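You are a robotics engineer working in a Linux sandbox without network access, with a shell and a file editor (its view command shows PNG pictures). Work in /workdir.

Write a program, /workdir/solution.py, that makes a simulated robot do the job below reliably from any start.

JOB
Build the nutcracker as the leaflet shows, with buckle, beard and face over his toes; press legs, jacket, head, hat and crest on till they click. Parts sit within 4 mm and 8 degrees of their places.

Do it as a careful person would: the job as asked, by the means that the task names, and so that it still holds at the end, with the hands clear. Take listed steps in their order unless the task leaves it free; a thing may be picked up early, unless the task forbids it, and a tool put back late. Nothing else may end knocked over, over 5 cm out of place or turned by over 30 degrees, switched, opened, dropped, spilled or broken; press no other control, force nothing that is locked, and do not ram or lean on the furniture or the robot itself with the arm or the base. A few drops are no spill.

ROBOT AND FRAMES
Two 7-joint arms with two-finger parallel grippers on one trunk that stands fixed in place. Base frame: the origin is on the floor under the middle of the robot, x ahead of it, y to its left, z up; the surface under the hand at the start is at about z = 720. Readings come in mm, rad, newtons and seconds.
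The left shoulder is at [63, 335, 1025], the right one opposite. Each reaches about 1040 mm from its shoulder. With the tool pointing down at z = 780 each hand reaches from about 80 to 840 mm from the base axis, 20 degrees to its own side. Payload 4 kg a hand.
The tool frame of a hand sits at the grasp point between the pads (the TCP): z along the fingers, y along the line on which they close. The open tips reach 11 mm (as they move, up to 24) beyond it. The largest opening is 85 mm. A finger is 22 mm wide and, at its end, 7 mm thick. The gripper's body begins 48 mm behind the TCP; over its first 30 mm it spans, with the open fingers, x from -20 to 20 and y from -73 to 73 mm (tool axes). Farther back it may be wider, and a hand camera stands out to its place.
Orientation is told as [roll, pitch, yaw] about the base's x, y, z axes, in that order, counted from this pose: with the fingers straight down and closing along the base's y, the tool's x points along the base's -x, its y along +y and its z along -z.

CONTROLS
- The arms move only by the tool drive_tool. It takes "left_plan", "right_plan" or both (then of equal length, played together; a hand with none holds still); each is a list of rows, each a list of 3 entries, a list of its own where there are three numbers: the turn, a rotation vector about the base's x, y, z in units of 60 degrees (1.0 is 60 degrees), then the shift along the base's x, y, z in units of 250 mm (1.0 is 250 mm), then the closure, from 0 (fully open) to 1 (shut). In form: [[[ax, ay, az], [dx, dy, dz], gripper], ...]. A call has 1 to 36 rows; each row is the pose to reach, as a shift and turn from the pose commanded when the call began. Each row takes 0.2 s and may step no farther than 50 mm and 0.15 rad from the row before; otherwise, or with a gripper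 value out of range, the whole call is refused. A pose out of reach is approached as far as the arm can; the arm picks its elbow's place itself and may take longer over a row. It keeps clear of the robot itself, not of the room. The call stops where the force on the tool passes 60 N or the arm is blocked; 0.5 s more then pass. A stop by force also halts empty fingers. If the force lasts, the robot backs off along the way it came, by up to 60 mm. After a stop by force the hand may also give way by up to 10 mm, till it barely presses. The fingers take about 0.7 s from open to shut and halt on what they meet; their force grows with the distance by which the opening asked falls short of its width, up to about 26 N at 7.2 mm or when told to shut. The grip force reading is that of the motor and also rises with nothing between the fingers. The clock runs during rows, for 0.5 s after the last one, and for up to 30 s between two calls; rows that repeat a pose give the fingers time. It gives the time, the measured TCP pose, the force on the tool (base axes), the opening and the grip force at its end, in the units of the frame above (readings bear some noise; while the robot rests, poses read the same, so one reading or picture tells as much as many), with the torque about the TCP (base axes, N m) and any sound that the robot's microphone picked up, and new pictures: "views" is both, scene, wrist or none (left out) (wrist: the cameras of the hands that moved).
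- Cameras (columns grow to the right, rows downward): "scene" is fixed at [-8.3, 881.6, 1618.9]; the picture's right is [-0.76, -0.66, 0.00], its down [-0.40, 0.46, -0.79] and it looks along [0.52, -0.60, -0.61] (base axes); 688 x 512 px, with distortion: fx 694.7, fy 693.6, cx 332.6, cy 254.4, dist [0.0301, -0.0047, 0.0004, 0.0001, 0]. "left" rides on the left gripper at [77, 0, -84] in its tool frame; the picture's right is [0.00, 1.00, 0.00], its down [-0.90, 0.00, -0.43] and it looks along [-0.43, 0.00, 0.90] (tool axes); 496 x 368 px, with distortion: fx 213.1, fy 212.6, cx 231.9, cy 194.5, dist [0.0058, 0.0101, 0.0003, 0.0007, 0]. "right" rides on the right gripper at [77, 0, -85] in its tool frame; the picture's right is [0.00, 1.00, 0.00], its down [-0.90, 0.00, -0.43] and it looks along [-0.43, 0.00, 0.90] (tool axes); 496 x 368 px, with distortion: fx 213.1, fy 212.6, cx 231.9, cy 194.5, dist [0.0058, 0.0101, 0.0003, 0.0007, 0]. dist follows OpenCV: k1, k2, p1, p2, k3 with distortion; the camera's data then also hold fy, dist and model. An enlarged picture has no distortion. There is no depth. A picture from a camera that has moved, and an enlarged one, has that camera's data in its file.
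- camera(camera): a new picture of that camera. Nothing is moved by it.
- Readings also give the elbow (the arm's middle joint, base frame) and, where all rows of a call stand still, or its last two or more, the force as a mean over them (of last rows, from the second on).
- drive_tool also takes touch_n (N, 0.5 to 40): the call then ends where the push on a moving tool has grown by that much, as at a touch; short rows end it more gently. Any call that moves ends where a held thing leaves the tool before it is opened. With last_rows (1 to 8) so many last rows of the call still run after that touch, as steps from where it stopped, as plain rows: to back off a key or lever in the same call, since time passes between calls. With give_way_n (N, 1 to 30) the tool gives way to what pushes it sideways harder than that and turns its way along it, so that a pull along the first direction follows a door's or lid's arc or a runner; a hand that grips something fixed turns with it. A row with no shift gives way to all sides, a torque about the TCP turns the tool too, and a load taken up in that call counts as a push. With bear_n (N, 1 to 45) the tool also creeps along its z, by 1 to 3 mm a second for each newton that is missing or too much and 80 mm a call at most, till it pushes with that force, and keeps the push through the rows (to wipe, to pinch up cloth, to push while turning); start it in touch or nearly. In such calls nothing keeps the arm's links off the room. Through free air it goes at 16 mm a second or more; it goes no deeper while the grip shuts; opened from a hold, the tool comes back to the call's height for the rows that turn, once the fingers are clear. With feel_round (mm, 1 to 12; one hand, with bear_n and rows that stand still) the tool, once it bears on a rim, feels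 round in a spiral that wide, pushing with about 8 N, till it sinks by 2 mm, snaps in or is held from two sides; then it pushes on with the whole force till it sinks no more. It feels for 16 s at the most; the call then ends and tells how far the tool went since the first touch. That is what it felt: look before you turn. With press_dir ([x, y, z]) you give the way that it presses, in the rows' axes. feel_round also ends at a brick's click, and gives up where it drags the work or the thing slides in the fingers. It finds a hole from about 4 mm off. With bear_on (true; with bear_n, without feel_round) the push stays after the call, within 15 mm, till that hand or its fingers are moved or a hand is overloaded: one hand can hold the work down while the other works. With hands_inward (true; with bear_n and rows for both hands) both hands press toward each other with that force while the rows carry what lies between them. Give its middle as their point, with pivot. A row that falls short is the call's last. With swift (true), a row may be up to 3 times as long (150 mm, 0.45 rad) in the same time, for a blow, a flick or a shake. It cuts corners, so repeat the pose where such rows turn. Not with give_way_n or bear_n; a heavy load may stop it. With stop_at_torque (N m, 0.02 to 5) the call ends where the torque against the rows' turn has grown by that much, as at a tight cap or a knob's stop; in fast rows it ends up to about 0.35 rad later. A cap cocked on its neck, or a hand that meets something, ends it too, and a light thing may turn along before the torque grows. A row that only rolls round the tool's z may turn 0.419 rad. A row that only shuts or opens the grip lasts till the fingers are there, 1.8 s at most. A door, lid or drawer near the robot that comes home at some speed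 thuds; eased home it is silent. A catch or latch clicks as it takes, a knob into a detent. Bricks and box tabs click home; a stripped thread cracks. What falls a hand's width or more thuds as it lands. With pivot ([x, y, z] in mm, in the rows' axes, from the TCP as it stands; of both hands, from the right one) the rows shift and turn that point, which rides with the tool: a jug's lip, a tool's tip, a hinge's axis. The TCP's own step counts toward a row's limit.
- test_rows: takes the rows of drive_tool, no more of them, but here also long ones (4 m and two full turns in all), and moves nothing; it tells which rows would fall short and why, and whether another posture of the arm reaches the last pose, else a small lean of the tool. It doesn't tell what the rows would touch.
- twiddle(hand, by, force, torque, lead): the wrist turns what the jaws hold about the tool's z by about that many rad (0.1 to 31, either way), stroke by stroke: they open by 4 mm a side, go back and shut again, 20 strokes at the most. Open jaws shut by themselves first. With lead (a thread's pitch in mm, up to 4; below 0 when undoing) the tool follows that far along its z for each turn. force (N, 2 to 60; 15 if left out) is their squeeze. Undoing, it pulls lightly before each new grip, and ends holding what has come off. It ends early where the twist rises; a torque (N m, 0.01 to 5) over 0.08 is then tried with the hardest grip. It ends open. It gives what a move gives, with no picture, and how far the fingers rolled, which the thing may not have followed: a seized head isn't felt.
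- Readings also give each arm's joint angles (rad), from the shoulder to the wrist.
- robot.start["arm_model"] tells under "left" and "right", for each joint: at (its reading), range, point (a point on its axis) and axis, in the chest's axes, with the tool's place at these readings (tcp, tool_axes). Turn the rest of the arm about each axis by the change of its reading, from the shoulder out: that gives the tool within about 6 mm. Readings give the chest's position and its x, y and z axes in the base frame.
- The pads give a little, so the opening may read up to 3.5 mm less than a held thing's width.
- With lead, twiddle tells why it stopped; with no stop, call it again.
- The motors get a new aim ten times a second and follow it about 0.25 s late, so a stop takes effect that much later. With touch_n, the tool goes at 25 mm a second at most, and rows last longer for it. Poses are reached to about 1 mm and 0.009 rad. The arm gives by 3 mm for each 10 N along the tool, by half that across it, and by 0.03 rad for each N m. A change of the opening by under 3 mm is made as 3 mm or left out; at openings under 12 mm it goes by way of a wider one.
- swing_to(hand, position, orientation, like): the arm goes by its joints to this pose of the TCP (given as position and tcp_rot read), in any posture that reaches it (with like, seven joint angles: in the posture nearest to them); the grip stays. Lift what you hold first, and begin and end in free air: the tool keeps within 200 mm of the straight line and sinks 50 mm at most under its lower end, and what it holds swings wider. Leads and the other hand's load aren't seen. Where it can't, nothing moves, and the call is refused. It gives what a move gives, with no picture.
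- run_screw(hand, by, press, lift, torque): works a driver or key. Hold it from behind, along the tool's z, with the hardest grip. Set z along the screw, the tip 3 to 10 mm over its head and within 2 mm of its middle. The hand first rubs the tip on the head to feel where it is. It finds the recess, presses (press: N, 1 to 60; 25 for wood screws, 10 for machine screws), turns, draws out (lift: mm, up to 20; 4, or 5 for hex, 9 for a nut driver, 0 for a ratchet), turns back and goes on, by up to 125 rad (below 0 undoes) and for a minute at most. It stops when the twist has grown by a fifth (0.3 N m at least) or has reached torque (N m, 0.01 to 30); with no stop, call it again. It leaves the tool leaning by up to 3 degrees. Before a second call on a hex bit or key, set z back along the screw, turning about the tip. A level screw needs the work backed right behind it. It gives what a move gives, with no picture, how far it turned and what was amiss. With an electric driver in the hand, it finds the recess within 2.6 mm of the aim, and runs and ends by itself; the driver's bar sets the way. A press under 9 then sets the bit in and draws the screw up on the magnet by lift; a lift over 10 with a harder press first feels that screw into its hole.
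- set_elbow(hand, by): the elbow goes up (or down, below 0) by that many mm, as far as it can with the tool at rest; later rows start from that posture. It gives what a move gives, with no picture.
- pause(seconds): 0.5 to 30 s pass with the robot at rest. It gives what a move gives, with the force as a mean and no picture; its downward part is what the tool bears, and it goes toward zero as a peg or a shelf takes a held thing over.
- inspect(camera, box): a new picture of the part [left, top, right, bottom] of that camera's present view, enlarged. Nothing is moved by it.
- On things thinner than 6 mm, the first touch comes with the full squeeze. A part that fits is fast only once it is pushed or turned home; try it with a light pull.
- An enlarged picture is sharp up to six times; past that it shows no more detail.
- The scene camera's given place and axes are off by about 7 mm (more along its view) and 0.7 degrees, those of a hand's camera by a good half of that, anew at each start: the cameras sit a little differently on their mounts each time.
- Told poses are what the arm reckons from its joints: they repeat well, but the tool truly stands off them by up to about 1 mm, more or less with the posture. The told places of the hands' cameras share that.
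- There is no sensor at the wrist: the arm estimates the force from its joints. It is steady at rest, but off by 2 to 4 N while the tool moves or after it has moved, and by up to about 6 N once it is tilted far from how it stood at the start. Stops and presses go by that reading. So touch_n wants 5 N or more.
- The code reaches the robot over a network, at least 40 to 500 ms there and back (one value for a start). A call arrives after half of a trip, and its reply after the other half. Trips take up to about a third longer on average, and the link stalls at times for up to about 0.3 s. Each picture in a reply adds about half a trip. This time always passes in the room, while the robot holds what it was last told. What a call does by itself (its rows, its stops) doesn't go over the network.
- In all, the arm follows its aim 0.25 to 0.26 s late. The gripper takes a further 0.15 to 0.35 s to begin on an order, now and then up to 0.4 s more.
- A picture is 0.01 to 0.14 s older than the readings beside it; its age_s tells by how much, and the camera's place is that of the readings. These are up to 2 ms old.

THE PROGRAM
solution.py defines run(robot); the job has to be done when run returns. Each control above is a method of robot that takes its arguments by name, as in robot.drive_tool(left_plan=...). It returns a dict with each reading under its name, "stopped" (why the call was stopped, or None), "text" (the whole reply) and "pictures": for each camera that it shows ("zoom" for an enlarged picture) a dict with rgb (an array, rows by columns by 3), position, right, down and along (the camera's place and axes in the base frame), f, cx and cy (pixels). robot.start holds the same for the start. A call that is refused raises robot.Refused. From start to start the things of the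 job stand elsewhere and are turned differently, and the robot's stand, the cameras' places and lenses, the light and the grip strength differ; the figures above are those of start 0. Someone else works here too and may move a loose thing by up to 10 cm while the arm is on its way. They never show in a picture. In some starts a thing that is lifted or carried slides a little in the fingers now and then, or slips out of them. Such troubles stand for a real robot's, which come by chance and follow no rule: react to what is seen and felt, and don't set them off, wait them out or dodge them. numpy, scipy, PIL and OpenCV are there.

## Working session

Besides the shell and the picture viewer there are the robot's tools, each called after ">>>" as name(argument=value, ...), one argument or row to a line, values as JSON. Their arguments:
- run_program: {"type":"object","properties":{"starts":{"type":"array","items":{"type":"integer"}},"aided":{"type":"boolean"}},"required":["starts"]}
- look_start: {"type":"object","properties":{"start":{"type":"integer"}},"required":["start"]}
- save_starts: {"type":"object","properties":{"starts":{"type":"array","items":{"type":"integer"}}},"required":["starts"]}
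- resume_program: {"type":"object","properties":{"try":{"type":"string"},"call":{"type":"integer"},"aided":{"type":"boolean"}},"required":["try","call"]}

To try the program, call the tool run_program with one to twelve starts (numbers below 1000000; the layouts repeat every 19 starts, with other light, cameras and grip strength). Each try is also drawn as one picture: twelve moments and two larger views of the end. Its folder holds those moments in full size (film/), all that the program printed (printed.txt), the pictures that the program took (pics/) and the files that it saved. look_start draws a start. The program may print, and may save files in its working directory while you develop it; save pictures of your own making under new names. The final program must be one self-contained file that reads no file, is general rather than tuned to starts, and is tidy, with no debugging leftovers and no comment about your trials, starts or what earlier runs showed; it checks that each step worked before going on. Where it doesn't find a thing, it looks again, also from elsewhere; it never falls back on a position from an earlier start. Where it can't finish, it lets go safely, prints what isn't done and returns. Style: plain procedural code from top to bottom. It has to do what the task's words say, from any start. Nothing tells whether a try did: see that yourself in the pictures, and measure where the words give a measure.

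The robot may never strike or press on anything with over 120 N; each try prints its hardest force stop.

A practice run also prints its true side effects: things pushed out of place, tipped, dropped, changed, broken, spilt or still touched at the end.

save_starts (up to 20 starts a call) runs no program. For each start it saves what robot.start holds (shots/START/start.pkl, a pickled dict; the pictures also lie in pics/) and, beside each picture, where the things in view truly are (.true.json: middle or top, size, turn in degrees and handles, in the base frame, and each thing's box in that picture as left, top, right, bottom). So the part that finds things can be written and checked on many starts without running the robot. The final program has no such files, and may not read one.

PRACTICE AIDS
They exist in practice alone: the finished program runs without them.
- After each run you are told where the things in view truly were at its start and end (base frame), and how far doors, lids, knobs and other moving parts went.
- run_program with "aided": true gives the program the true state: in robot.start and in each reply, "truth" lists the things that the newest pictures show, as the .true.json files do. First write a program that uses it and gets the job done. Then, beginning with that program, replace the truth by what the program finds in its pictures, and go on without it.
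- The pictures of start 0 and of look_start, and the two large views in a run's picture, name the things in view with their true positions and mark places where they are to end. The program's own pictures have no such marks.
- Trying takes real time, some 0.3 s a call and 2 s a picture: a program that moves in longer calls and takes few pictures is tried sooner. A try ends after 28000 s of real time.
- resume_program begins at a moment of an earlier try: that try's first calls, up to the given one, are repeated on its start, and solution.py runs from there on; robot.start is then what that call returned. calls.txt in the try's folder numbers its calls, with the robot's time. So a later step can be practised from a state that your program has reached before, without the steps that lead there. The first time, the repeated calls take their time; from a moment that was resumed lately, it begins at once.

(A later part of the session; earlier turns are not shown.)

```bash
cd /workdir; cat dev/geo.py; cat dev/dims.py
```

```text
import numpy as np, cv2
from types import SimpleNamespace as Bag
from scipy.spatial.transform import Rotation as Rot
UP = np.array([0.0, 0.0, 1.0])

def unit(v):
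    return v / np.maximum(np.linalg.norm(v, axis=-1, keepdims=True), 1e-9)

def frame(rot=np.eye(3), at=(0, 0, 0)):
    T = np.eye(4); T[:3, :3] = rot; T[:3, 3] = at
    return T

def spin(vector):
    return Rot.from_rotvec(vector).as_matrix()

def turn(axis, degrees):
    return Rot.from_euler(axis, degrees, degrees=True).as_matrix()

def apply(T, points):
    return points @ T[:3, :3].T + T[:3, 3]

def turned(colour, *profile, at=(0, 0), sides=32, arc=None, oval=1.0):
    a = np.radians(np.linspace(*arc, sides) if arc else np.arange(sides) * 360 / sides)
    return colour, np.array([np.c_[at[0] + r * np.cos(a), at[1] + oval * r * np.sin(a), np.full(sides, z)] for r, z in profile])

def squared(colour, *profile, at=(0, 0)):
    rings = []
    for hx, hy, z, *dy in profile:
        y = at[1] + sum(dy)
        rings.append([(at[0] + hx, y - hy, z), (at[0] + hx, y + hy, z), (at[0] - hx, y + hy, z), (at[0] - hx, y - hy, z)])
    return colour, np.array(rings, float)

def build(pieces, spacing=2.0):
    solids, edges, skin = [], [], []
    for colour, rings in pieces:
        m, n = rings.shape[:2]
        nxt = np.roll(rings, -1, 1)
        faces = unit(np.cross(nxt[1:] - rings[:-1], rings[1:] - nxt[:-1]))
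        around = np.concatenate([np.tile(-UP, (1, n, 1)), faces, np.tile(UP, (1, n, 1))])
        if colour == 'hole':
            edges += [(rings[i, j], nxt[i, j], s * UP, s * UP, True) for i in range(m) for j in range(n) for s in [1 if rings[0, 0, 2] > 0 else -1]]
            continue
        for i in range(m):
            edges += [(rings[i, j], nxt[i, j], around[i, j], around[i + 1, j], around[i, j] @ around[i + 1, j] < 0.85) for j in range(n)]
        for i in range(m - 1):
            edges += [(rings[i, j], rings[i + 1, j], faces[i, j - 1], faces[i, j], n == 4) for j in range(n)]
            if rings[i + 1, 0, 2] > rings[i, 0, 2]:
                normals = np.vstack([faces[i], -UP, UP])
                solids.append(np.c_[normals, np.sum(normals * np.vstack([rings[i], rings[i, 0], rings[i + 1, 0]]), 1)])
    rows = []
    for a, b, n1, n2, sharp in edges:
        length = np.linalg.norm(b - a)
        k = int(length / spacing + 0.7501)
        rows += [np.r_[a + (b - a) * (i + 0.5) / k, (b - a) / length, n1, n2, sharp] for i in range(k)]
    e = np.array(rows)
    return Bag(solids=solids, point=e[:, :3], along=e[:, 3:6], n1=e[:, 6:9], n2=e[:, 9:12], sharp=e[:, 12] > 0)

def hidden(solids, points, eye):
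    rays = unit(eye - points)
    start = points + 0.4 * rays
    out = np.zeros(len(points), bool)
    for planes in solids:
        gap = planes[:, 3] - 0.03 - start @ planes[:, :3].T
        rate = rays @ planes[:, :3].T
        t = gap / np.where(np.abs(rate) < 1e-9, 1e-9, rate)
        out |= np.where(rate < 0, t, 0).max(1).clip(0) < np.where(rate >= 0, t, 1e4).min(1)
    return out

def view_of(pic):
    T = frame(Rot.from_matrix(np.c_[pic['right'], pic['down'], pic['along']]).as_matrix(), pic['position'])
    img = cv2.GaussianBlur(pic['rgb'].astype(np.float32), (0, 0), 0.8)
    return Bag(told=T, pose=T, f=pic['f'], c=np.array([pic['cx'], pic['cy']]), rgb=pic['rgb'], img=np.sqrt(img + 6) * 12)

def project(view, points):
    X = (points - view.pose[:3, 3]) @ view.pose[:3, :3]
    return view.c + view.f * X[..., :2] / np.maximum(X[..., 2:], 1), X

def seen_edges(model, T, view):
    eye = apply(np.linalg.inv(T), view.pose[:3, 3])
    ray = unit(eye - model.point)
    a, b = np.sum(ray * model.n1, 1), np.sum(ray * model.n2, 1)
    idx = np.flatnonzero((a * b < 0) | (model.sharp & (a > 0) & (b > 0)))
    uv, X = project(view, apply(T, model.point[idx]))
    h, w = view.rgb.shape[:2]
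    idx = idx[(uv > 3).all(1) & (uv < [w - 4, h - 4]).all(1) & (X[:, 2] > 20)]
    return idx[~hidden(model.solids, model.point[idx], eye)]

def sample(img, uv):
    uv = uv.astype(np.float32)
    return cv2.remap(img, uv.reshape(len(uv), -1, 2), None, cv2.INTER_LINEAR, borderMode=cv2.BORDER_REPLICATE).reshape(uv.shape[:-1] + img.shape[2:])

def match_edges(view, points, along, reach):
    uv, X = project(view, points)
    t = unit(project(view, points + 0.1 * along)[0] - uv)
    n = np.c_[-t[:, 1], t[:, 0]]
    steps = np.arange(-np.ceil(reach) - 2, np.ceil(reach) + 2.1)
    strip = uv[:, None, None] + n[:, None, None] * steps[:, None, None] + t[:, None, None] * np.array([-2, 0, 2])[:, None]
    profile = sample(view.img, strip).mean(2)
    slope = np.linalg.norm(profile[:, 2:] - profile[:, :-2], axis=2) / 2
    a, b, c = slope[:, :-2], slope[:, 1:-1], slope[:, 2:]
    worth = ((b >= a) & (b > c)) * b / (b + 4) * np.exp(-(steps[2:-2] / reach) ** 2)
    k = worth.argmax(1); i = np.arange(len(k))
    a, b, c = a[i, k], b[i, k], c[i, k]
    offset = steps[2:-2][k] + 0.5 * (c - a) / np.maximum(2 * b - a - c, 1e-6)
    weight = np.clip((b - 1.0) / 4, 0, 1) * (worth[i, k] > 0)
    g = view.f / X[:, 2:] * np.c_[n, -np.sum(n * X[:, :2], 1) / X[:, 2]]
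    return np.clip(offset, -reach - 1, reach + 1), weight, g, X
import sys, pickle, json, glob
sys.path.insert(0, '/workdir/dev')
from geo import *
SPEC = dict(
 skirt=(dict(r0=29, zb=4.8, r1=28.5, z1=11.3, r2=25, h=28, p=9, H=51, c=1.5, s=14.5, hr=5.3), lambda d: [
    turned('gold', (d.r0, 0), (d.r0, d.zb)), turned('red', (d.r0, d.zb), (d.r1, d.z1), (d.r2, d.h)),
    squared('wood', (d.p, d.p, d.h), (d.p, d.p, d.H - d.c), (d.p - d.c, d.p - d.c, d.H)),
    turned('hole', (d.hr, 0), at=(d.s, 0), sides=12), turned('hole', (d.hr, 0), at=(-d.s, 0), sides=12)]),
 hat=(dict(r0=26, zb=7.5, r1=25, z1=8.8, r2=27.5, z2=34.7, r3=28, z3=39, r4=26.8, h=40, p=3.5, H=49, c=1.2, hr=7.3), lambda d: [
    turned('gold', (d.r0, 0), (d.r0, d.zb)), turned('blue', (d.r0, d.zb), (d.r1, d.z1), (d.r2, d.z2)), turned('gold', (d.r2, d.z2), (d.r3, d.z3)), turned('blue', (d.r3, d.z3), (d.r4, d.h)),
    turned('wood', (d.p, d.h), (d.p, d.H - d.c), (d.p - d.c, d.H), sides=12), turned('hole', (d.hr, 0), sides=16)]),
 head=(dict(r0=23.5, r1=24, h=42, c0=1.2, p=6, H=53, c=1.5, nw=3.6, nz=18, ny=31, nt=30, hs=8, w0=27, w1=27, w2=24.5, wz0=1.3, wz1=20, wz2=39.4), lambda d: [
    turned('white', (d.w0, d.wz0), (d.w1, d.wz1), (d.w2, d.wz2), sides=20, arc=(-15, 195)),
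    turned('skin', (d.r0 - d.c0, 0), (d.r0, d.c0), (d.r1, d.h - d.c0), (d.r1 - d.c0, d.h)),
    squared('skin', (d.nw, (d.ny - 20) / 2, d.nz, -(d.ny + 20) / 2), (1.5, 2, d.nt, -22)),
    turned('wood', (d.p, d.h), (d.p, d.H - d.c), (d.p - d.c, d.H), sides=16), squared('hole', (d.hs, d.hs, 0))]),
 jacket=(dict(r0=25, r1=28, h=58, c0=1, rc=12, zc=66, p=7, H=77, c=1.5, hs=10.5, sx=19, sa=5, sb=5, lw=5, ly0=39.5, ly1=29.5, lt=3, lz0=3, lz1=52, bw=10, bz1=64, bz0=44, bzp=28, by=-30, bt=3), lambda d: [
    turned('red', (d.r0 - d.c0, 0), (d.r0, d.c0), (d.r1, d.h - d.c0), (d.r1 - d.c0, d.h)), turned('gold', (d.rc, d.h), (d.rc, d.zc), sides=24),
    squared('wood', (d.p, d.p, d.zc), (d.p, d.p, d.H - d.c), (d.p - d.c, d.p - d.c, d.H)), squared('hole', (d.hs, d.hs, 0)),
    squared('hole', (d.sa, d.sb, d.h), at=(d.sx, 0)), squared('hole', (d.sa, d.sb, d.h), at=(-d.sx, 0)),
    squared('red', (d.lw, d.lt, d.lz0, d.ly0), (d.lw, d.lt, d.lz1, d.ly1)),
    squared('white', (1, d.bt, d.bzp, d.by + 2), (d.bw, d.bt, d.bz0, d.by), (d.bw, d.bt, d.bz1, d.by))]),
 crest=(dict(r0=9, z0=9.4, r1=6.3, z1=12.3, r2=9, z2=15.5, r3=9.6, z3=20, r4=7, z4=25, r5=2, H=28, hr=4.9), lambda d: [
    turned('gold', (d.r0, 0), (d.r0, d.z0), (d.r1, d.z1), (d.r2, d.z2), (d.r3, d.z3), (d.r4, d.z4), (d.r5, d.H), sides=20), turned('hole', (d.hr, 0), sides=12)]),
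 plinth=(dict(a=65, b=47, h=24, c0=1, s=14.5, py=0, p=4, H=37, c=1.2, hx=-47, hy=-28, hr=5.5, tx=14.5, ty=-24, tr=9.5, th=12.2, ov=1.16), lambda d: [
    squared('green', (d.a, d.b, 0), (d.a, d.b, d.h - d.c0), (d.a - d.c0, d.b - d.c0, d.h)), turned('hole', (d.hr, d.h), at=(d.hx, d.hy), sides=12)] +
    [turned('wood', (d.p, d.h), (d.p, d.H - d.c), (d.p - d.c, d.H), at=(k * d.s, d.py), sides=12) for k in (1, -1)] +
    [turned('black', (d.tr, d.h), (d.tr * .92, d.h + .38 * d.th), (d.tr * .71, d.h + .71 * d.th), (d.tr * .38, d.h + .92 * d.th), (.5, d.h + d.th), at=(k * d.tx, d.ty), sides=20, oval=d.ov) for k in (1, -1)]),
 leg=(dict(r0=11.7, z0=6.5, r1=10.6, z1=14, r2=12.2, z2=36.5, rb=13, z3=41, z4=42, r3=11.5, r4=12.5, h=68, p=4, H=79, c=1.3, hr=5.3), lambda d: [
    turned('black', (d.r0, 0), (d.r0, d.z0), (d.r1, d.z1), (d.r2, d.z2), sides=24), turned('gold', (d.rb, d.z2), (d.rb, d.z3), (d.r3, d.z4), sides=24), turned('white', (d.r3, d.z4), (d.r4, d.h), sides=24),
    turned('wood', (d.p, d.h), (d.p, d.H - d.c), (d.p - d.c, d.H), sides=12), turned('hole', (d.hr, 0), sides=12)]),
 belt=(dict(r=26, h=11, c0=0.8, hs=9.4, hb=10.5, bw=8, by=-27, bt=1.5, bz0=0.5, bz1=10.5), lambda d: [
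    turned('black', (d.r - d.c0, 0), (d.r, d.c0), (d.r, d.h - d.c0), (d.r - d.c0, d.h)), squared('hole', (d.hs, d.hs, d.h)), squared('hole', (d.hb, d.hb, 0)),
    squared('gold', (d.bw, d.bt, d.bz0), (d.bw, d.bt, d.bz1), at=(0, d.by))]),
 arm=(dict(ex=18.5, ey=10.5, ez=6.5, sx=7.8, r0=10.5, z0=-7, r1=8.5, z1=-61, rc=9, z2=-68, rh=7.5, z3=-76, px=-13, pa=4, pb=4, pz=-10), lambda d: [
    squared('gold', (d.ex, d.ey, 0), (d.ex, d.ey, d.ez)), turned('gold', (d.r0, d.z0), (d.r0, 0), at=(d.sx, 0), sides=20), turned('red', (d.r1, d.z1), (d.r0, d.z0), at=(d.sx, 0), sides=20),
    turned('gold', (d.rc, d.z2), (d.rc, d.z1), at=(d.sx, 0), sides=20), turned('white', (d.rh * .6, d.z3), (d.rh, d.z3 + 3), (d.rh * .9, d.z2), at=(d.sx, 0), sides=20)]),
 staff=(dict(r=4.3, z0=136, r1=6.8, z1=149, r2=4.2, z2=151.5, r3=9, z3=157, z4=163, r4=3, H=171), lambda d: [
    turned('white', (d.r, 17), (d.r, d.z0), sides=16), turned('gold', (d.r1, d.z0), (d.r1, d.z1), (d.r2, d.z2), (d.r3, d.z3), (d.r3, d.z4), (d.r4, d.H), sides=20)]),
 board=(dict(a=85, b=115, h=21, c0=1, px=22, py=12, pc=75, H=110), lambda d: [
    squared('wood', (d.a, d.b, 0), (d.a, d.b, d.h - d.c0), (d.a - d.c0, d.b - d.c0, d.h)), squared('wood', (d.px, d.py, d.h), (d.px, d.py, d.H), at=(0, d.pc))]),
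)
def model(name, d=None):
    return build(SPEC[name][1](Bag(**(d or SPEC[name][0]))))
def overlay(view, items, k=2):
    im = cv2.resize(view.rgb, None, fx=k, fy=k, interpolation=cv2.INTER_CUBIC)
    for m, T in items:
        idx = seen_edges(m, T, view)
        for u, v in project(view, apply(T, m.point[idx]))[0]:
            cv2.circle(im, (int((u + .5) * k), int((v + .5) * k)), 1, (0, 255, 0), -1)
    return im
def load(f):
    x = pickle.load(open(f, 'rb')); v = view_of(x[0]); v.name = f; v.read = x[2] if len(x) > 2 else None; v.truth = x[1]
    return v
def solve(obs, poses, cams, dims, free_dims, reaches, pose_sigma, dim_sigma=1.0):
    """obs: (view, camkey, part, posekey, carrier or None); poses: key -> T ; cams: key -> T"""
    d0 = {k: dict(v) for k, v in dims.items()}
    cols = {}; n = 0
    for k in poses: cols['p', k] = n; n += 6
    for k in cams: cols['c', k] = n; n += 6
    for part in free_dims:
        for k in free_dims[part]: cols['d', part, k] = n; n += 1
    p0 = {k: T.copy() for k, T in poses.items()}
    for reach in reaches:
        ms = {p: model(p, dims[p]) for p in {o[2] for o in obs}}
        dP = {(p, k): (model(p, {**dims[p], k: dims[p][k] + 1e-6}).point - ms[p].point) / 1e-6 for p in free_dims for k in free_dims[p]}
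        A = np.zeros((n, n)); b = np.zeros(n); stats = []
        for view, ck, part, pk, carrier in obs:
            view.pose = view.told @ cams[ck]
            C = np.eye(4) if carrier is None else carrier
            T = C @ poses[pk]; m = ms[part]
            idx = seen_edges(m, T, view)
            if len(idx) == 0: continue
            P = apply(T, m.point[idx])
            off, w, g, X = match_edges(view, P, m.along[idx] @ T[:3, :3].T, reach)
            w = w / (1 + (off / (reach * 0.4)) ** 2)
            gw = g @ view.pose[:3, :3].T
            J = np.zeros((len(idx), n))
            J[:, cols['p', pk]:][:, :6] = np.c_[gw @ C[:3, :3], np.cross(P - T[:3, 3], gw) @ C[:3, :3]]
            J[:, cols['c', ck]:][:, :6] = -np.c_[g, np.cross(X, g)]
            for k in free_dims.get(part, []):
                J[:, cols['d', part, k]] = np.sum(dP[part, k][idx] @ T[:3, :3].T * gw, 1)
            A += J.T @ (J * w[:, None]); b += J.T @ (w * off); stats.append(np.median(np.abs(off)))
        for k in poses:
            s = np.array(pose_sigma(k), float); i = cols['p', k]
            e = np.r_[p0[k][:3, 3] - poses[k][:3, 3], Rot.from_matrix(p0[k][:3, :3] @ poses[k][:3, :3].T).as_rotvec()]
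            A[i:i + 6, i:i + 6] += np.diag(1 / s ** 2); b[i:i + 6] += e / s ** 2
        for k in cams:
            s = np.array([2, 2, 2, .005, .005, .005]) / 3; i = cols['c', k]
            A[i:i + 6, i:i + 6] += np.diag(1 / s ** 2); b[i:i + 6] -= np.r_[cams[k][:3, 3], Rot.from_matrix(cams[k][:3, :3]).as_rotvec()] / s ** 2
        for part in free_dims:
            for k in free_dims[part]:
                i = cols['d', part, k]; A[i, i] += 1 / dim_sigma ** 2; b[i] += (d0[part][k] - dims[part][k]) / dim_sigma ** 2
        x = np.linalg.solve(A, b)
        for k in poses:
            e = x[cols['p', k]:][:6]; poses[k] = frame(spin(e[3:]) @ poses[k][:3, :3], poses[k][:3, 3] + e[:3])
        for k in cams:
            e = x[cols['c', k]:][:6]; cams[k] = cams[k] @ frame(spin(e[3:]), e[:3])
        for part in free_dims:
            for k in free_dims[part]: dims[part][k] += x[cols['d', part, k]]
    for view, ck, *_ in obs: view.pose = view.told @ cams[ck]
    return stats
def sheet(ims, cols, out, sc=1.0):
    h = max(i.shape[0] for i in ims); w = max(i.shape[1] for i in ims)
    W = np.zeros((h * ((len(ims) + cols - 1) // cols), w * cols, 3), np.uint8)
    for k, i in enumerate(ims): W[k // cols * h:k // cols * h + i.shape[0], k % cols * w:k % cols * w + i.shape[1]] = i[::-1, ::-1]
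    cv2.imwrite(out, cv2.resize(W, None, fx=sc, fy=sc, interpolation=cv2.INTER_AREA)[..., ::-1])
def desc(T): return np.round(T[:3, 3], 2), np.round(Rot.from_matrix(T[:3, :3]).as_euler('xyz', degrees=True), 2)
```

```bash
cd /workdir; cat layouts.txt | head -80; ls shots/0 shots/0/pics; ls pics | head -50
```

```text
START 0 [533.6, 395.8, 981.1] [532.6, -106.3, 1002.0] [-0.1, -0.0, 1024.7] [  -8.3  881.6 1618.9]
    booted leg [592.0, 309.0, 780.0] [26.0, 26.0, 79.0] -97.0 0 [741.0, 820.0]
    booted leg [652.0, 302.0, 780.0] [26.0, 26.0, 79.0] -97.0 0 [741.0, 820.0]
    braided jacket [641.0, -351.0, 747.0] [56.0, 75.0, 77.0] 136.0 86 [714.0, 780.0]
    buckled belt [693.0, 403.0, 746.0] [52.0, 55.0, 11.0] -97.0 0 [741.0, 752.0]
    coat skirt [625.0, -17.0, 746.0] [57.0, 57.0, 51.0] 1.0 0 [720.0, 771.0]
    hat crest [584.0, -220.0, 729.0] [19.0, 19.0, 28.0] -123.0 88 [719.0, 739.0]
    nutcracker leaflet [860.0, -41.0, 853.0] [420.0, 193.0, 265.0] -91.0 0 [720.0, 985.0]
    nutcracker parts board [684.0, 359.0, 775.0] [170.0, 230.0, 110.0] -97.0 0 [720.0, 830.0]
    nutcracker plinth [642.0, 133.0, 738.0] [130.0, 94.0, 37.0] 151.0 0 [720.0, 757.0]
    painted head [761.0, -334.0, 746.0] [48.0, 55.0, 53.0] -55.0 0 [720.0, 773.0]
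    parade staff [634.0, 405.0, 810.0] [18.0, 18.0, 171.0] -97.0 0 [725.0, 896.0]
    sleeved arm [754.0, 318.0, 795.0] [38.0, 22.0, 83.0] -97.0 3 [753.0, 838.0]
    sleeved arm [762.0, 381.0, 795.0] [38.0, 22.0, 83.0] 83.0 3 [753.0, 838.0]
    tall hat [676.0, -111.0, 744.0] [56.0, 56.0, 49.0] 117.0 0 [720.0, 769.0]
START 1 [555.2, 408.6, 985.2] [456.4, -55.2, 973.7] [0.0, -0.0, 1024.7] [-343.9 1696.6 2024.2]
    booted leg [588.0, 375.0, 780.0] [26.0, 26.0, 79.0] -83.0 0 [741.0, 820.0]
    booted leg [648.0, 383.0, 780.0] [26.0, 26.0, 79.0] -83.0 0 [741.0, 820.0]
    braided jacket [875.0, -240.0, 747.0] [56.0, 75.0, 77.0] -23.0 86 [714.0, 780.0]
    buckled belt [664.0, 490.0, 746.0] [52.0, 55.0, 11.0] -83.0 0 [741.0, 752.0]
    coat skirt [694.0, -16.0, 746.0] [57.0, 57.0, 51.0] 64.0 0 [720.0, 771.0]
    hat crest [759.0, -179.0, 729.0] [19.0, 19.0, 28.0] -132.0 88 [719.0, 739.0]
    nutcracker parts board [665.0, 445.0, 775.0] [170.0, 230.0, 110.0] -83.0 0 [720.0, 830.0]
    nutcracker plinth [658.0, 146.0, 738.0] [130.0, 94.0, 37.0] -90.0 0 [720.0, 757.0]
    painted head [595.0, -302.0, 746.0] [48.0, 55.0, 53.0] 147.0 0 [720.0, 773.0]
    parade staff [606.0, 478.0, 810.0] [18.0, 18.0, 171.0] -83.0 0 [725.0, 896.0]
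    sleeved arm [736.0, 486.0, 795.0] [38.0, 22.0, 83.0] 97.0 3 [753.0, 838.0]
    sleeved arm [744.0, 423.0, 795.0] [38.0, 22.0, 83.0] -83.0 3 [753.0, 838.0]
    tall hat [594.0, -20.0, 744.0] [56.0, 56.0, 49.0] 95.0 0 [720.0, 769.0]
START 2 [486.1, 241.8, 1028.1] [506.3, -197.7, 1026.5] [-0.1, 0.2, 1024.9] [ -31.9  862.2 2119.4]
    booted leg [634.0, 191.0, 780.0] [26.0, 26.0, 79.0] -70.0 0 [741.0, 820.0]
    booted leg [690.0, 211.0, 780.0] [26.0, 26.0, 79.0] -70.0 0 [741.0, 820.0]
    braided jacket [791.0, -387.0, 747.0] [56.0, 75.0, 77.0] 75.0 86 [714.0, 780.0]
    buckled belt [681.0, 320.0, 746.0] [52.0, 55.0, 11.0] -70.0 0 [741.0, 752.0]
    coat skirt [670.0, -231.0, 746.0] [57.0, 57.0, 51.0] 24.0 0 [720.0, 771.0]
    hat crest [605.0, -466.0, 729.0] [19.0, 19.0, 28.0] -8.0 88 [719.0, 739.0]
    nutcracker leaflet [850.0, -78.0, 853.0] [420.0, 193.0, 265.0] -91.0 0 [720.0, 985.0]
    nutcracker parts board [693.0, 276.0, 775.0] [170.0, 230.0, 110.0] -70.0 0 [720.0, 830.0]
    nutcracker plinth [649.0, -31.0, 738.0] [130.0, 94.0, 37.0] 141.0 0 [720.0, 757.0]
    painted head [603.0, -345.0, 746.0] [48.0, 55.0, 53.0] -59.0 0 [720.0, 773.0]
    parade staff [628.0, 295.0, 810.0] [18.0, 18.0, 171.0] -70.0 0 [725.0, 896.0]
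    sleeved arm [752.0, 331.0, 795.0] [38.0, 22.0, 83.0] 110.0 3 [753.0, 838.0]
    sleeved arm [774.0, 272.0, 795.0] [38.0, 22.0, 83.0] -70.0 3 [753.0, 838.0]
    tall hat [687.0, -443.0, 744.0] [56.0, 56.0, 49.0] 168.0 0 [720.0, 769.0]
START 3 [485.3, 245.2, 1056.3] [444.0, -120.2, 1055.7] [-0.0, -0.1, 1024.9] [ 278.4 -688.  1393. ]
    booted leg [634.0, 268.0, 780.0] [26.0, 26.0, 79.0] -96.0 0 [741.0, 820.0]
    booted leg [693.0, 261.0, 780.0] [26.0, 26.0, 79.0] -96.0 0 [741.0, 820.0]
    braided jacket [577.0, -205.0, 758.0] [56.0, 75.0, 77.0] -90.0 0 [720.0, 797.0]
    buckled belt [733.0, 363.0, 746.0] [52.0, 55.0, 11.0] -96.0 0 [741.0, 752.0]
    coat skirt [643.0, -105.0, 746.0] [57.0, 57.0, 51.0] 15.0 0 [720.0, 771.0]
    hat crest [608.0, -292.0, 729.0] [19.0, 19.0, 28.0] -170.0 88 [719.0, 739.0]
    nutcracker parts board [725.0, 318.0, 775.0] [170.0, 230.0, 110.0] -96.0 0 [720.0, 830.0]
    nutcracker plinth [640.0, 36.0, 738.0] [130.0, 94.0, 37.0] 61.0 0 [720.0, 757.0]
    painted head [669.0, -366.0, 746.0] [48.0, 55.0, 53.0] -129.0 0 [720.0, 773.0]
    parade staff [674.0, 364.0, 810.0] [18.0, 18.0, 171.0] -96.0 0 [725.0, 896.0]
    sleeved arm [796.0, 279.0, 795.0] [38.0, 22.0, 83.0] -96.0 3 [753.0, 838.0]
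    sleeved arm [803.0, 342.0, 795.0] [38.0, 22.0, 83.0] 84.0 3 [753.0, 838.0]
    tall hat [778.0, -337.0, 744.0] [56.0, 56.0, 49.0] -108.0 0 [720.0, 769.0]
START 4 [456.3, 295.1, 1060.9] [537.3, -79.0, 1000.0] [-0.1, -0.0, 1024.8] [ 268.4  720.  1428.5]
    booted leg [604.0, 344.0, 780.0] [26.0, 26.0, 79.0] -85.0 0 [741.0, 820.0]
    booted leg [664.0, 350.0, 780.0] [26.0, 26.0, 79.0] -85.0 0 [741.0, 820.0]
    braided jacket [592.0, -128.0, 747.0] [56.0, 75.0, 77.0] -118.0 86 [714.0, 780.0]
    buckled belt [682.0, 457.0, 746.0] [52.0, 55.0, 11.0] -85.0 0 [741.0, 752.0]
    coat skirt [682.0, -10.0, 746.0] [57.0, 57.0, 51.0] -165.0 0 [720.0, 771.0]
    hat crest [879.0, -201.0, 729.0] [19.0, 19.0, 28.0] -175.0 88 [719.0, 739.0]
    nutcracker leaflet [860.0, 60.0, 853.0] [420.0, 193.0, 265.0] -86.0 0 [720.0, 985.0]
    nutcracker parts board [683.0, 412.0, 775.0] [170.0, 230.0, 110.0] -85.0 0 [720.0, 830.0]
    nutcracker plinth [679.0, 127.0, 738.0] [130.0, 94.0, 37.0] 82.0 0 [720.0, 757.0]
    painted head [818.0, -272.0, 746.0] [48.0, 55.0, 53.0] 3.0 0 [720.0, 773.0]
    parade staff [624.0, 447.0, 810.0] [18.0, 18.0, 171.0] -85.0 0 [725.0, 896.0]
    sleeved arm [755.0, 451.0, 795.0] [38.0, 22.0, 83.0] 95.0 3 [753.0, 838.0]
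    sleeved arm [761.0, 388.0, 795.0] [38.0, 22.0, 83.0] -85.0 3 [753.0, 838.0]
    tall hat [689.0, -169.0, 744.0] [56.0, 56.0, 49.0] 83.0 0 [720.0, 769.0]
START 5 [491.1, 389.6, 1072.5] [447.0, -107.6, 1062.9] [-0.1, -0.2, 1024.9] [-214.3 1155.1 1780. ]
    booted leg [575.0, 283.0, 780.0] [26.0, 26.0, 79.0] -90.0 0 [741.0, 820.0]
    booted leg [635.0, 282.0, 780.0] [26.0, 26.0, 79.0] -90.0 0 [741.0, 820.0]
    braided jacket [621.0, -408.0, 747.0] [56.0, 75.0, 77.0] -157.0 86 [714.0, 780.0]
    buckled belt [664.0, 387.0, 746.0] [52.0, 55.0, 11.0] -90.0 0 [741.0, 752.0]
    coat skirt [707.0, -48.0, 746.0] [57.0, 57.0, 51.0] -92.0 0 [720.0, 771.0]
    hat crest [675.0, -292.0, 729.0] [19.0, 19.0, 28.0] 64.0 88 [719.0, 739.0]
shots/0:
pics
start.pkl

shots/0/pics:
000_left.json
000_left.png
000_left.true.json
000_right.json
000_right.png
000_right.true.json
000_scene.json
000_scene.png
000_scene.true.json
```

View /workdir/start0/pics/000_scene.png

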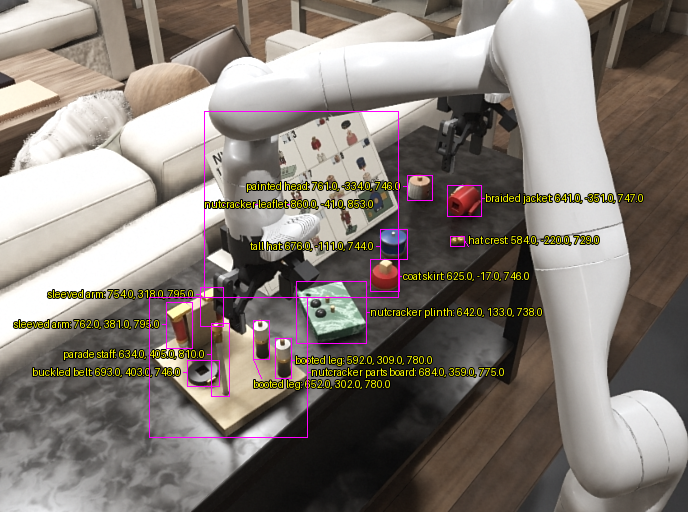

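```bash
cd /workdir; cat dev/sheet.py; ls runs/003_start0 runs/005_start3 runs/008_start2 | head -150; python3 dev/sheet.py /tmp/a.png 4 1 0.8 shots/{0,1,2,3,4,5}/pics/000_{left,right}.png
```

```text
import sys
from PIL import Image, ImageDraw
import os
# usage: sheet.py out cols rot scale files...
out, cols, rot, sc = sys.argv[1], int(sys.argv[2]), int(sys.argv[3]), float(sys.argv[4])
fs = sys.argv[5:]
ims = [Image.open(f).convert('RGB').rotate(rot) for f in fs]
w = int(max(i.width for i in ims) * sc); h = int(max(i.height for i in ims) * sc)
W = Image.new('RGB', (w * cols, h * ((len(ims) + cols - 1) // cols)))
for k, (im, f) in enumerate(zip(ims, fs)):
    im = im.resize((int(im.width * sc), int(im.height * sc)), Image.LANCZOS)
    ImageDraw.Draw(im).text((3, 3), '/'.join(f.split('/')[-2:]), fill=(0, 255, 0))
    W.paste(im, ((k % cols) * w, (k // cols) * h))
W.save(out)
runs/003_start0:
arm0_0.pkl
arm0_0.png
arm0_1.pkl
arm0_1.png
arm0_2.pkl
arm0_2.png
arm1_0.pkl
arm1_0.png
arm1_1.pkl
arm1_1.png
arm1_2.pkl
arm1_2.png
belt0_0.pkl
belt0_0.png
belt0_1.pkl
belt0_1.png
belt0_2.pkl
belt0_2.png
board0.pkl
board0.png
board1.pkl
board1.png
board2.pkl
board2.png
calls.txt
crest0.pkl
crest0.png
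crest1.pkl
crest1.png
crest2.pkl
crest2.png
film
film.png
hat0.pkl
hat0.png
hat1.pkl
hat1.png
hat2.pkl
hat2.png
head0.pkl
head0.png
head1.pkl
head1.png
head2.pkl
head2.png
jacket0.pkl
jacket0.png
jacket1.pkl
jacket1.png
jacket2.pkl
jacket2.png
leaf_s1.pkl
leaf_s1.png
leaf_s11.pkl
leaf_s11.png
leaf_s12.pkl
leaf_s12.png
leaf_s4.pkl
leaf_s4.png
leaf_s5.pkl
leaf_s5.png
leaf_s6.pkl
leaf_s6.png
leg0_0.pkl
leg0_0.png
leg0_1.pkl
leg0_1.png
leg0_2.pkl
leg0_2.png
leg1_0.pkl
leg1_0.png
leg1_1.pkl
leg1_1.png
leg1_2.pkl
leg1_2.png
pics
plinth0.pkl
plinth0.png
plinth1.pkl
plinth1.png
plinth2.pkl
plinth2.png
printed.txt
skirt0.pkl
skirt0.png
skirt1.pkl
skirt1.png
skirt2.pkl
skirt2.png
solution.py
staff0_0.pkl
staff0_0.png
staff0_1.pkl
staff0_1.png
staff0_2.pkl
staff0_2.png

runs/005_start3:
arm_own.pkl
arm_own.png
arm_side0.pkl
arm_side0.png
arm_side1.pkl
arm_side1.png
arm_under.pkl
arm_under.png
belt_own.pkl
belt_own.png
belt_side0.pkl
belt_side0.png
belt_side1.pkl
belt_side1.png
belt_under.pkl
belt_under.png
calls.txt
film
film.png
hat_own.pkl
hat_own.png
hat_side0.pkl
hat_side0.png
hat_side1.pkl
hat_side1.png
hat_under.pkl
hat_under.png
head_own.pkl
head_own.png
head_side0.pkl
head_side0.png
head_side1.pkl
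head_side1.png
head_under.pkl
head_under.png
jacket_own.pkl
jacket_own.png
jacket_side0.pkl
jacket_side0.png
jacket_side1.pkl
jacket_side1.png
jacket_under.pkl
jacket_under.png
leg_own.pkl
leg_own.png
leg_side0.pkl
leg_side0.png
leg_side1.pkl
leg_side1.png
leg_under.pkl
leg_under.png
```

View /tmp/a.png

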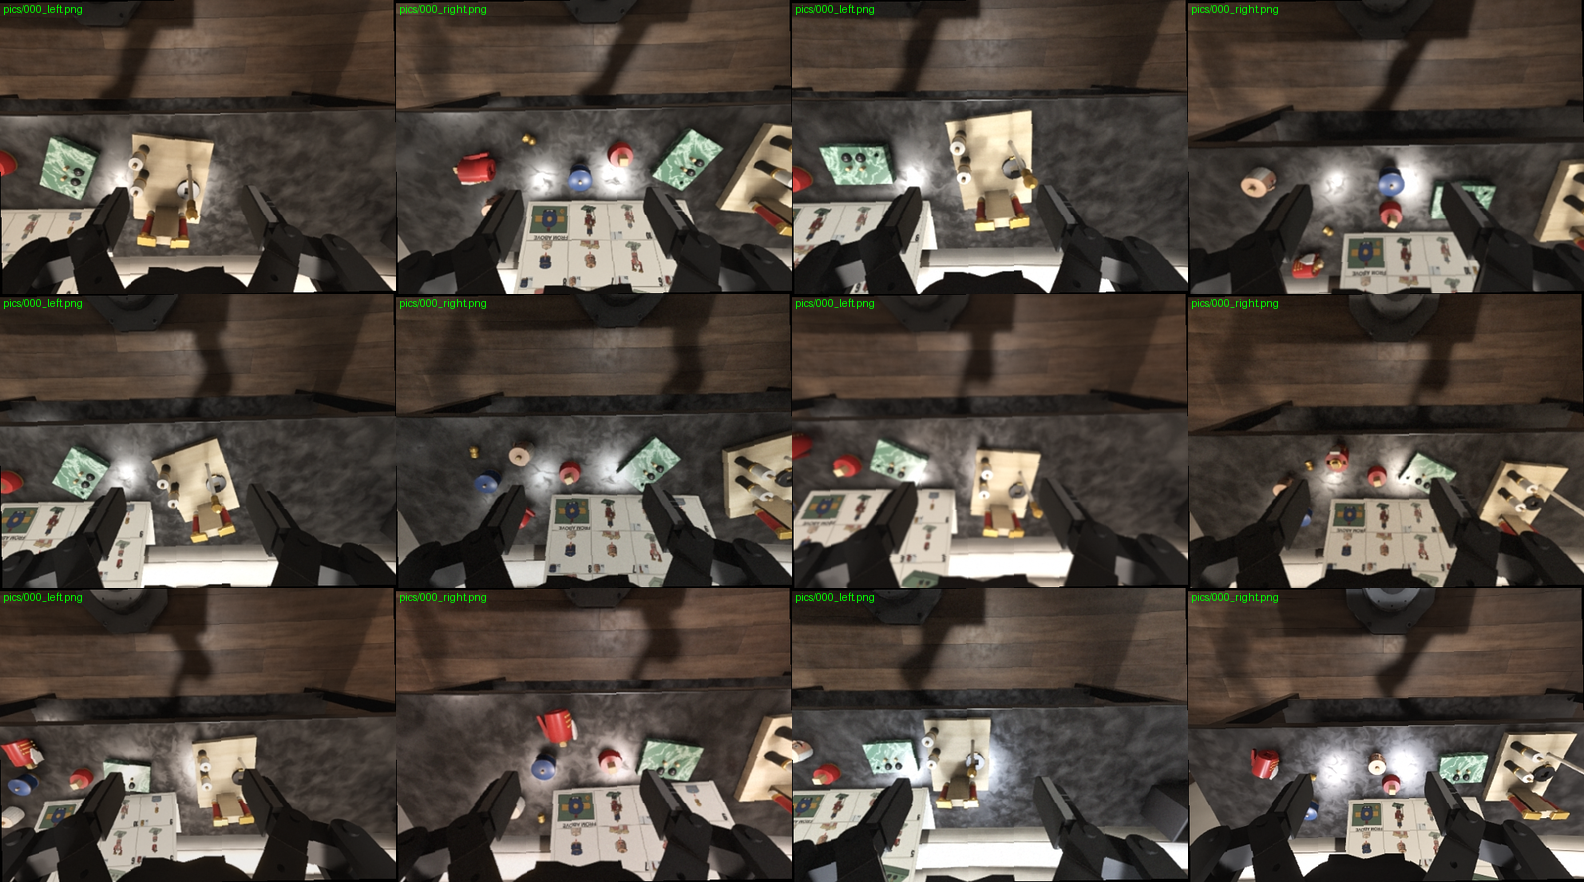

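```bash
cd /workdir; python3 dev/sheet.py /tmp/a.png 4 180 0.8 runs/005_start3/{skirt,jacket,belt,arm}_{own,side0,side1,under}.png; python3 dev/sheet.py /tmp/b.png 4 180 0.8 runs/008_start2/*.png
```

```text
(no output)
```

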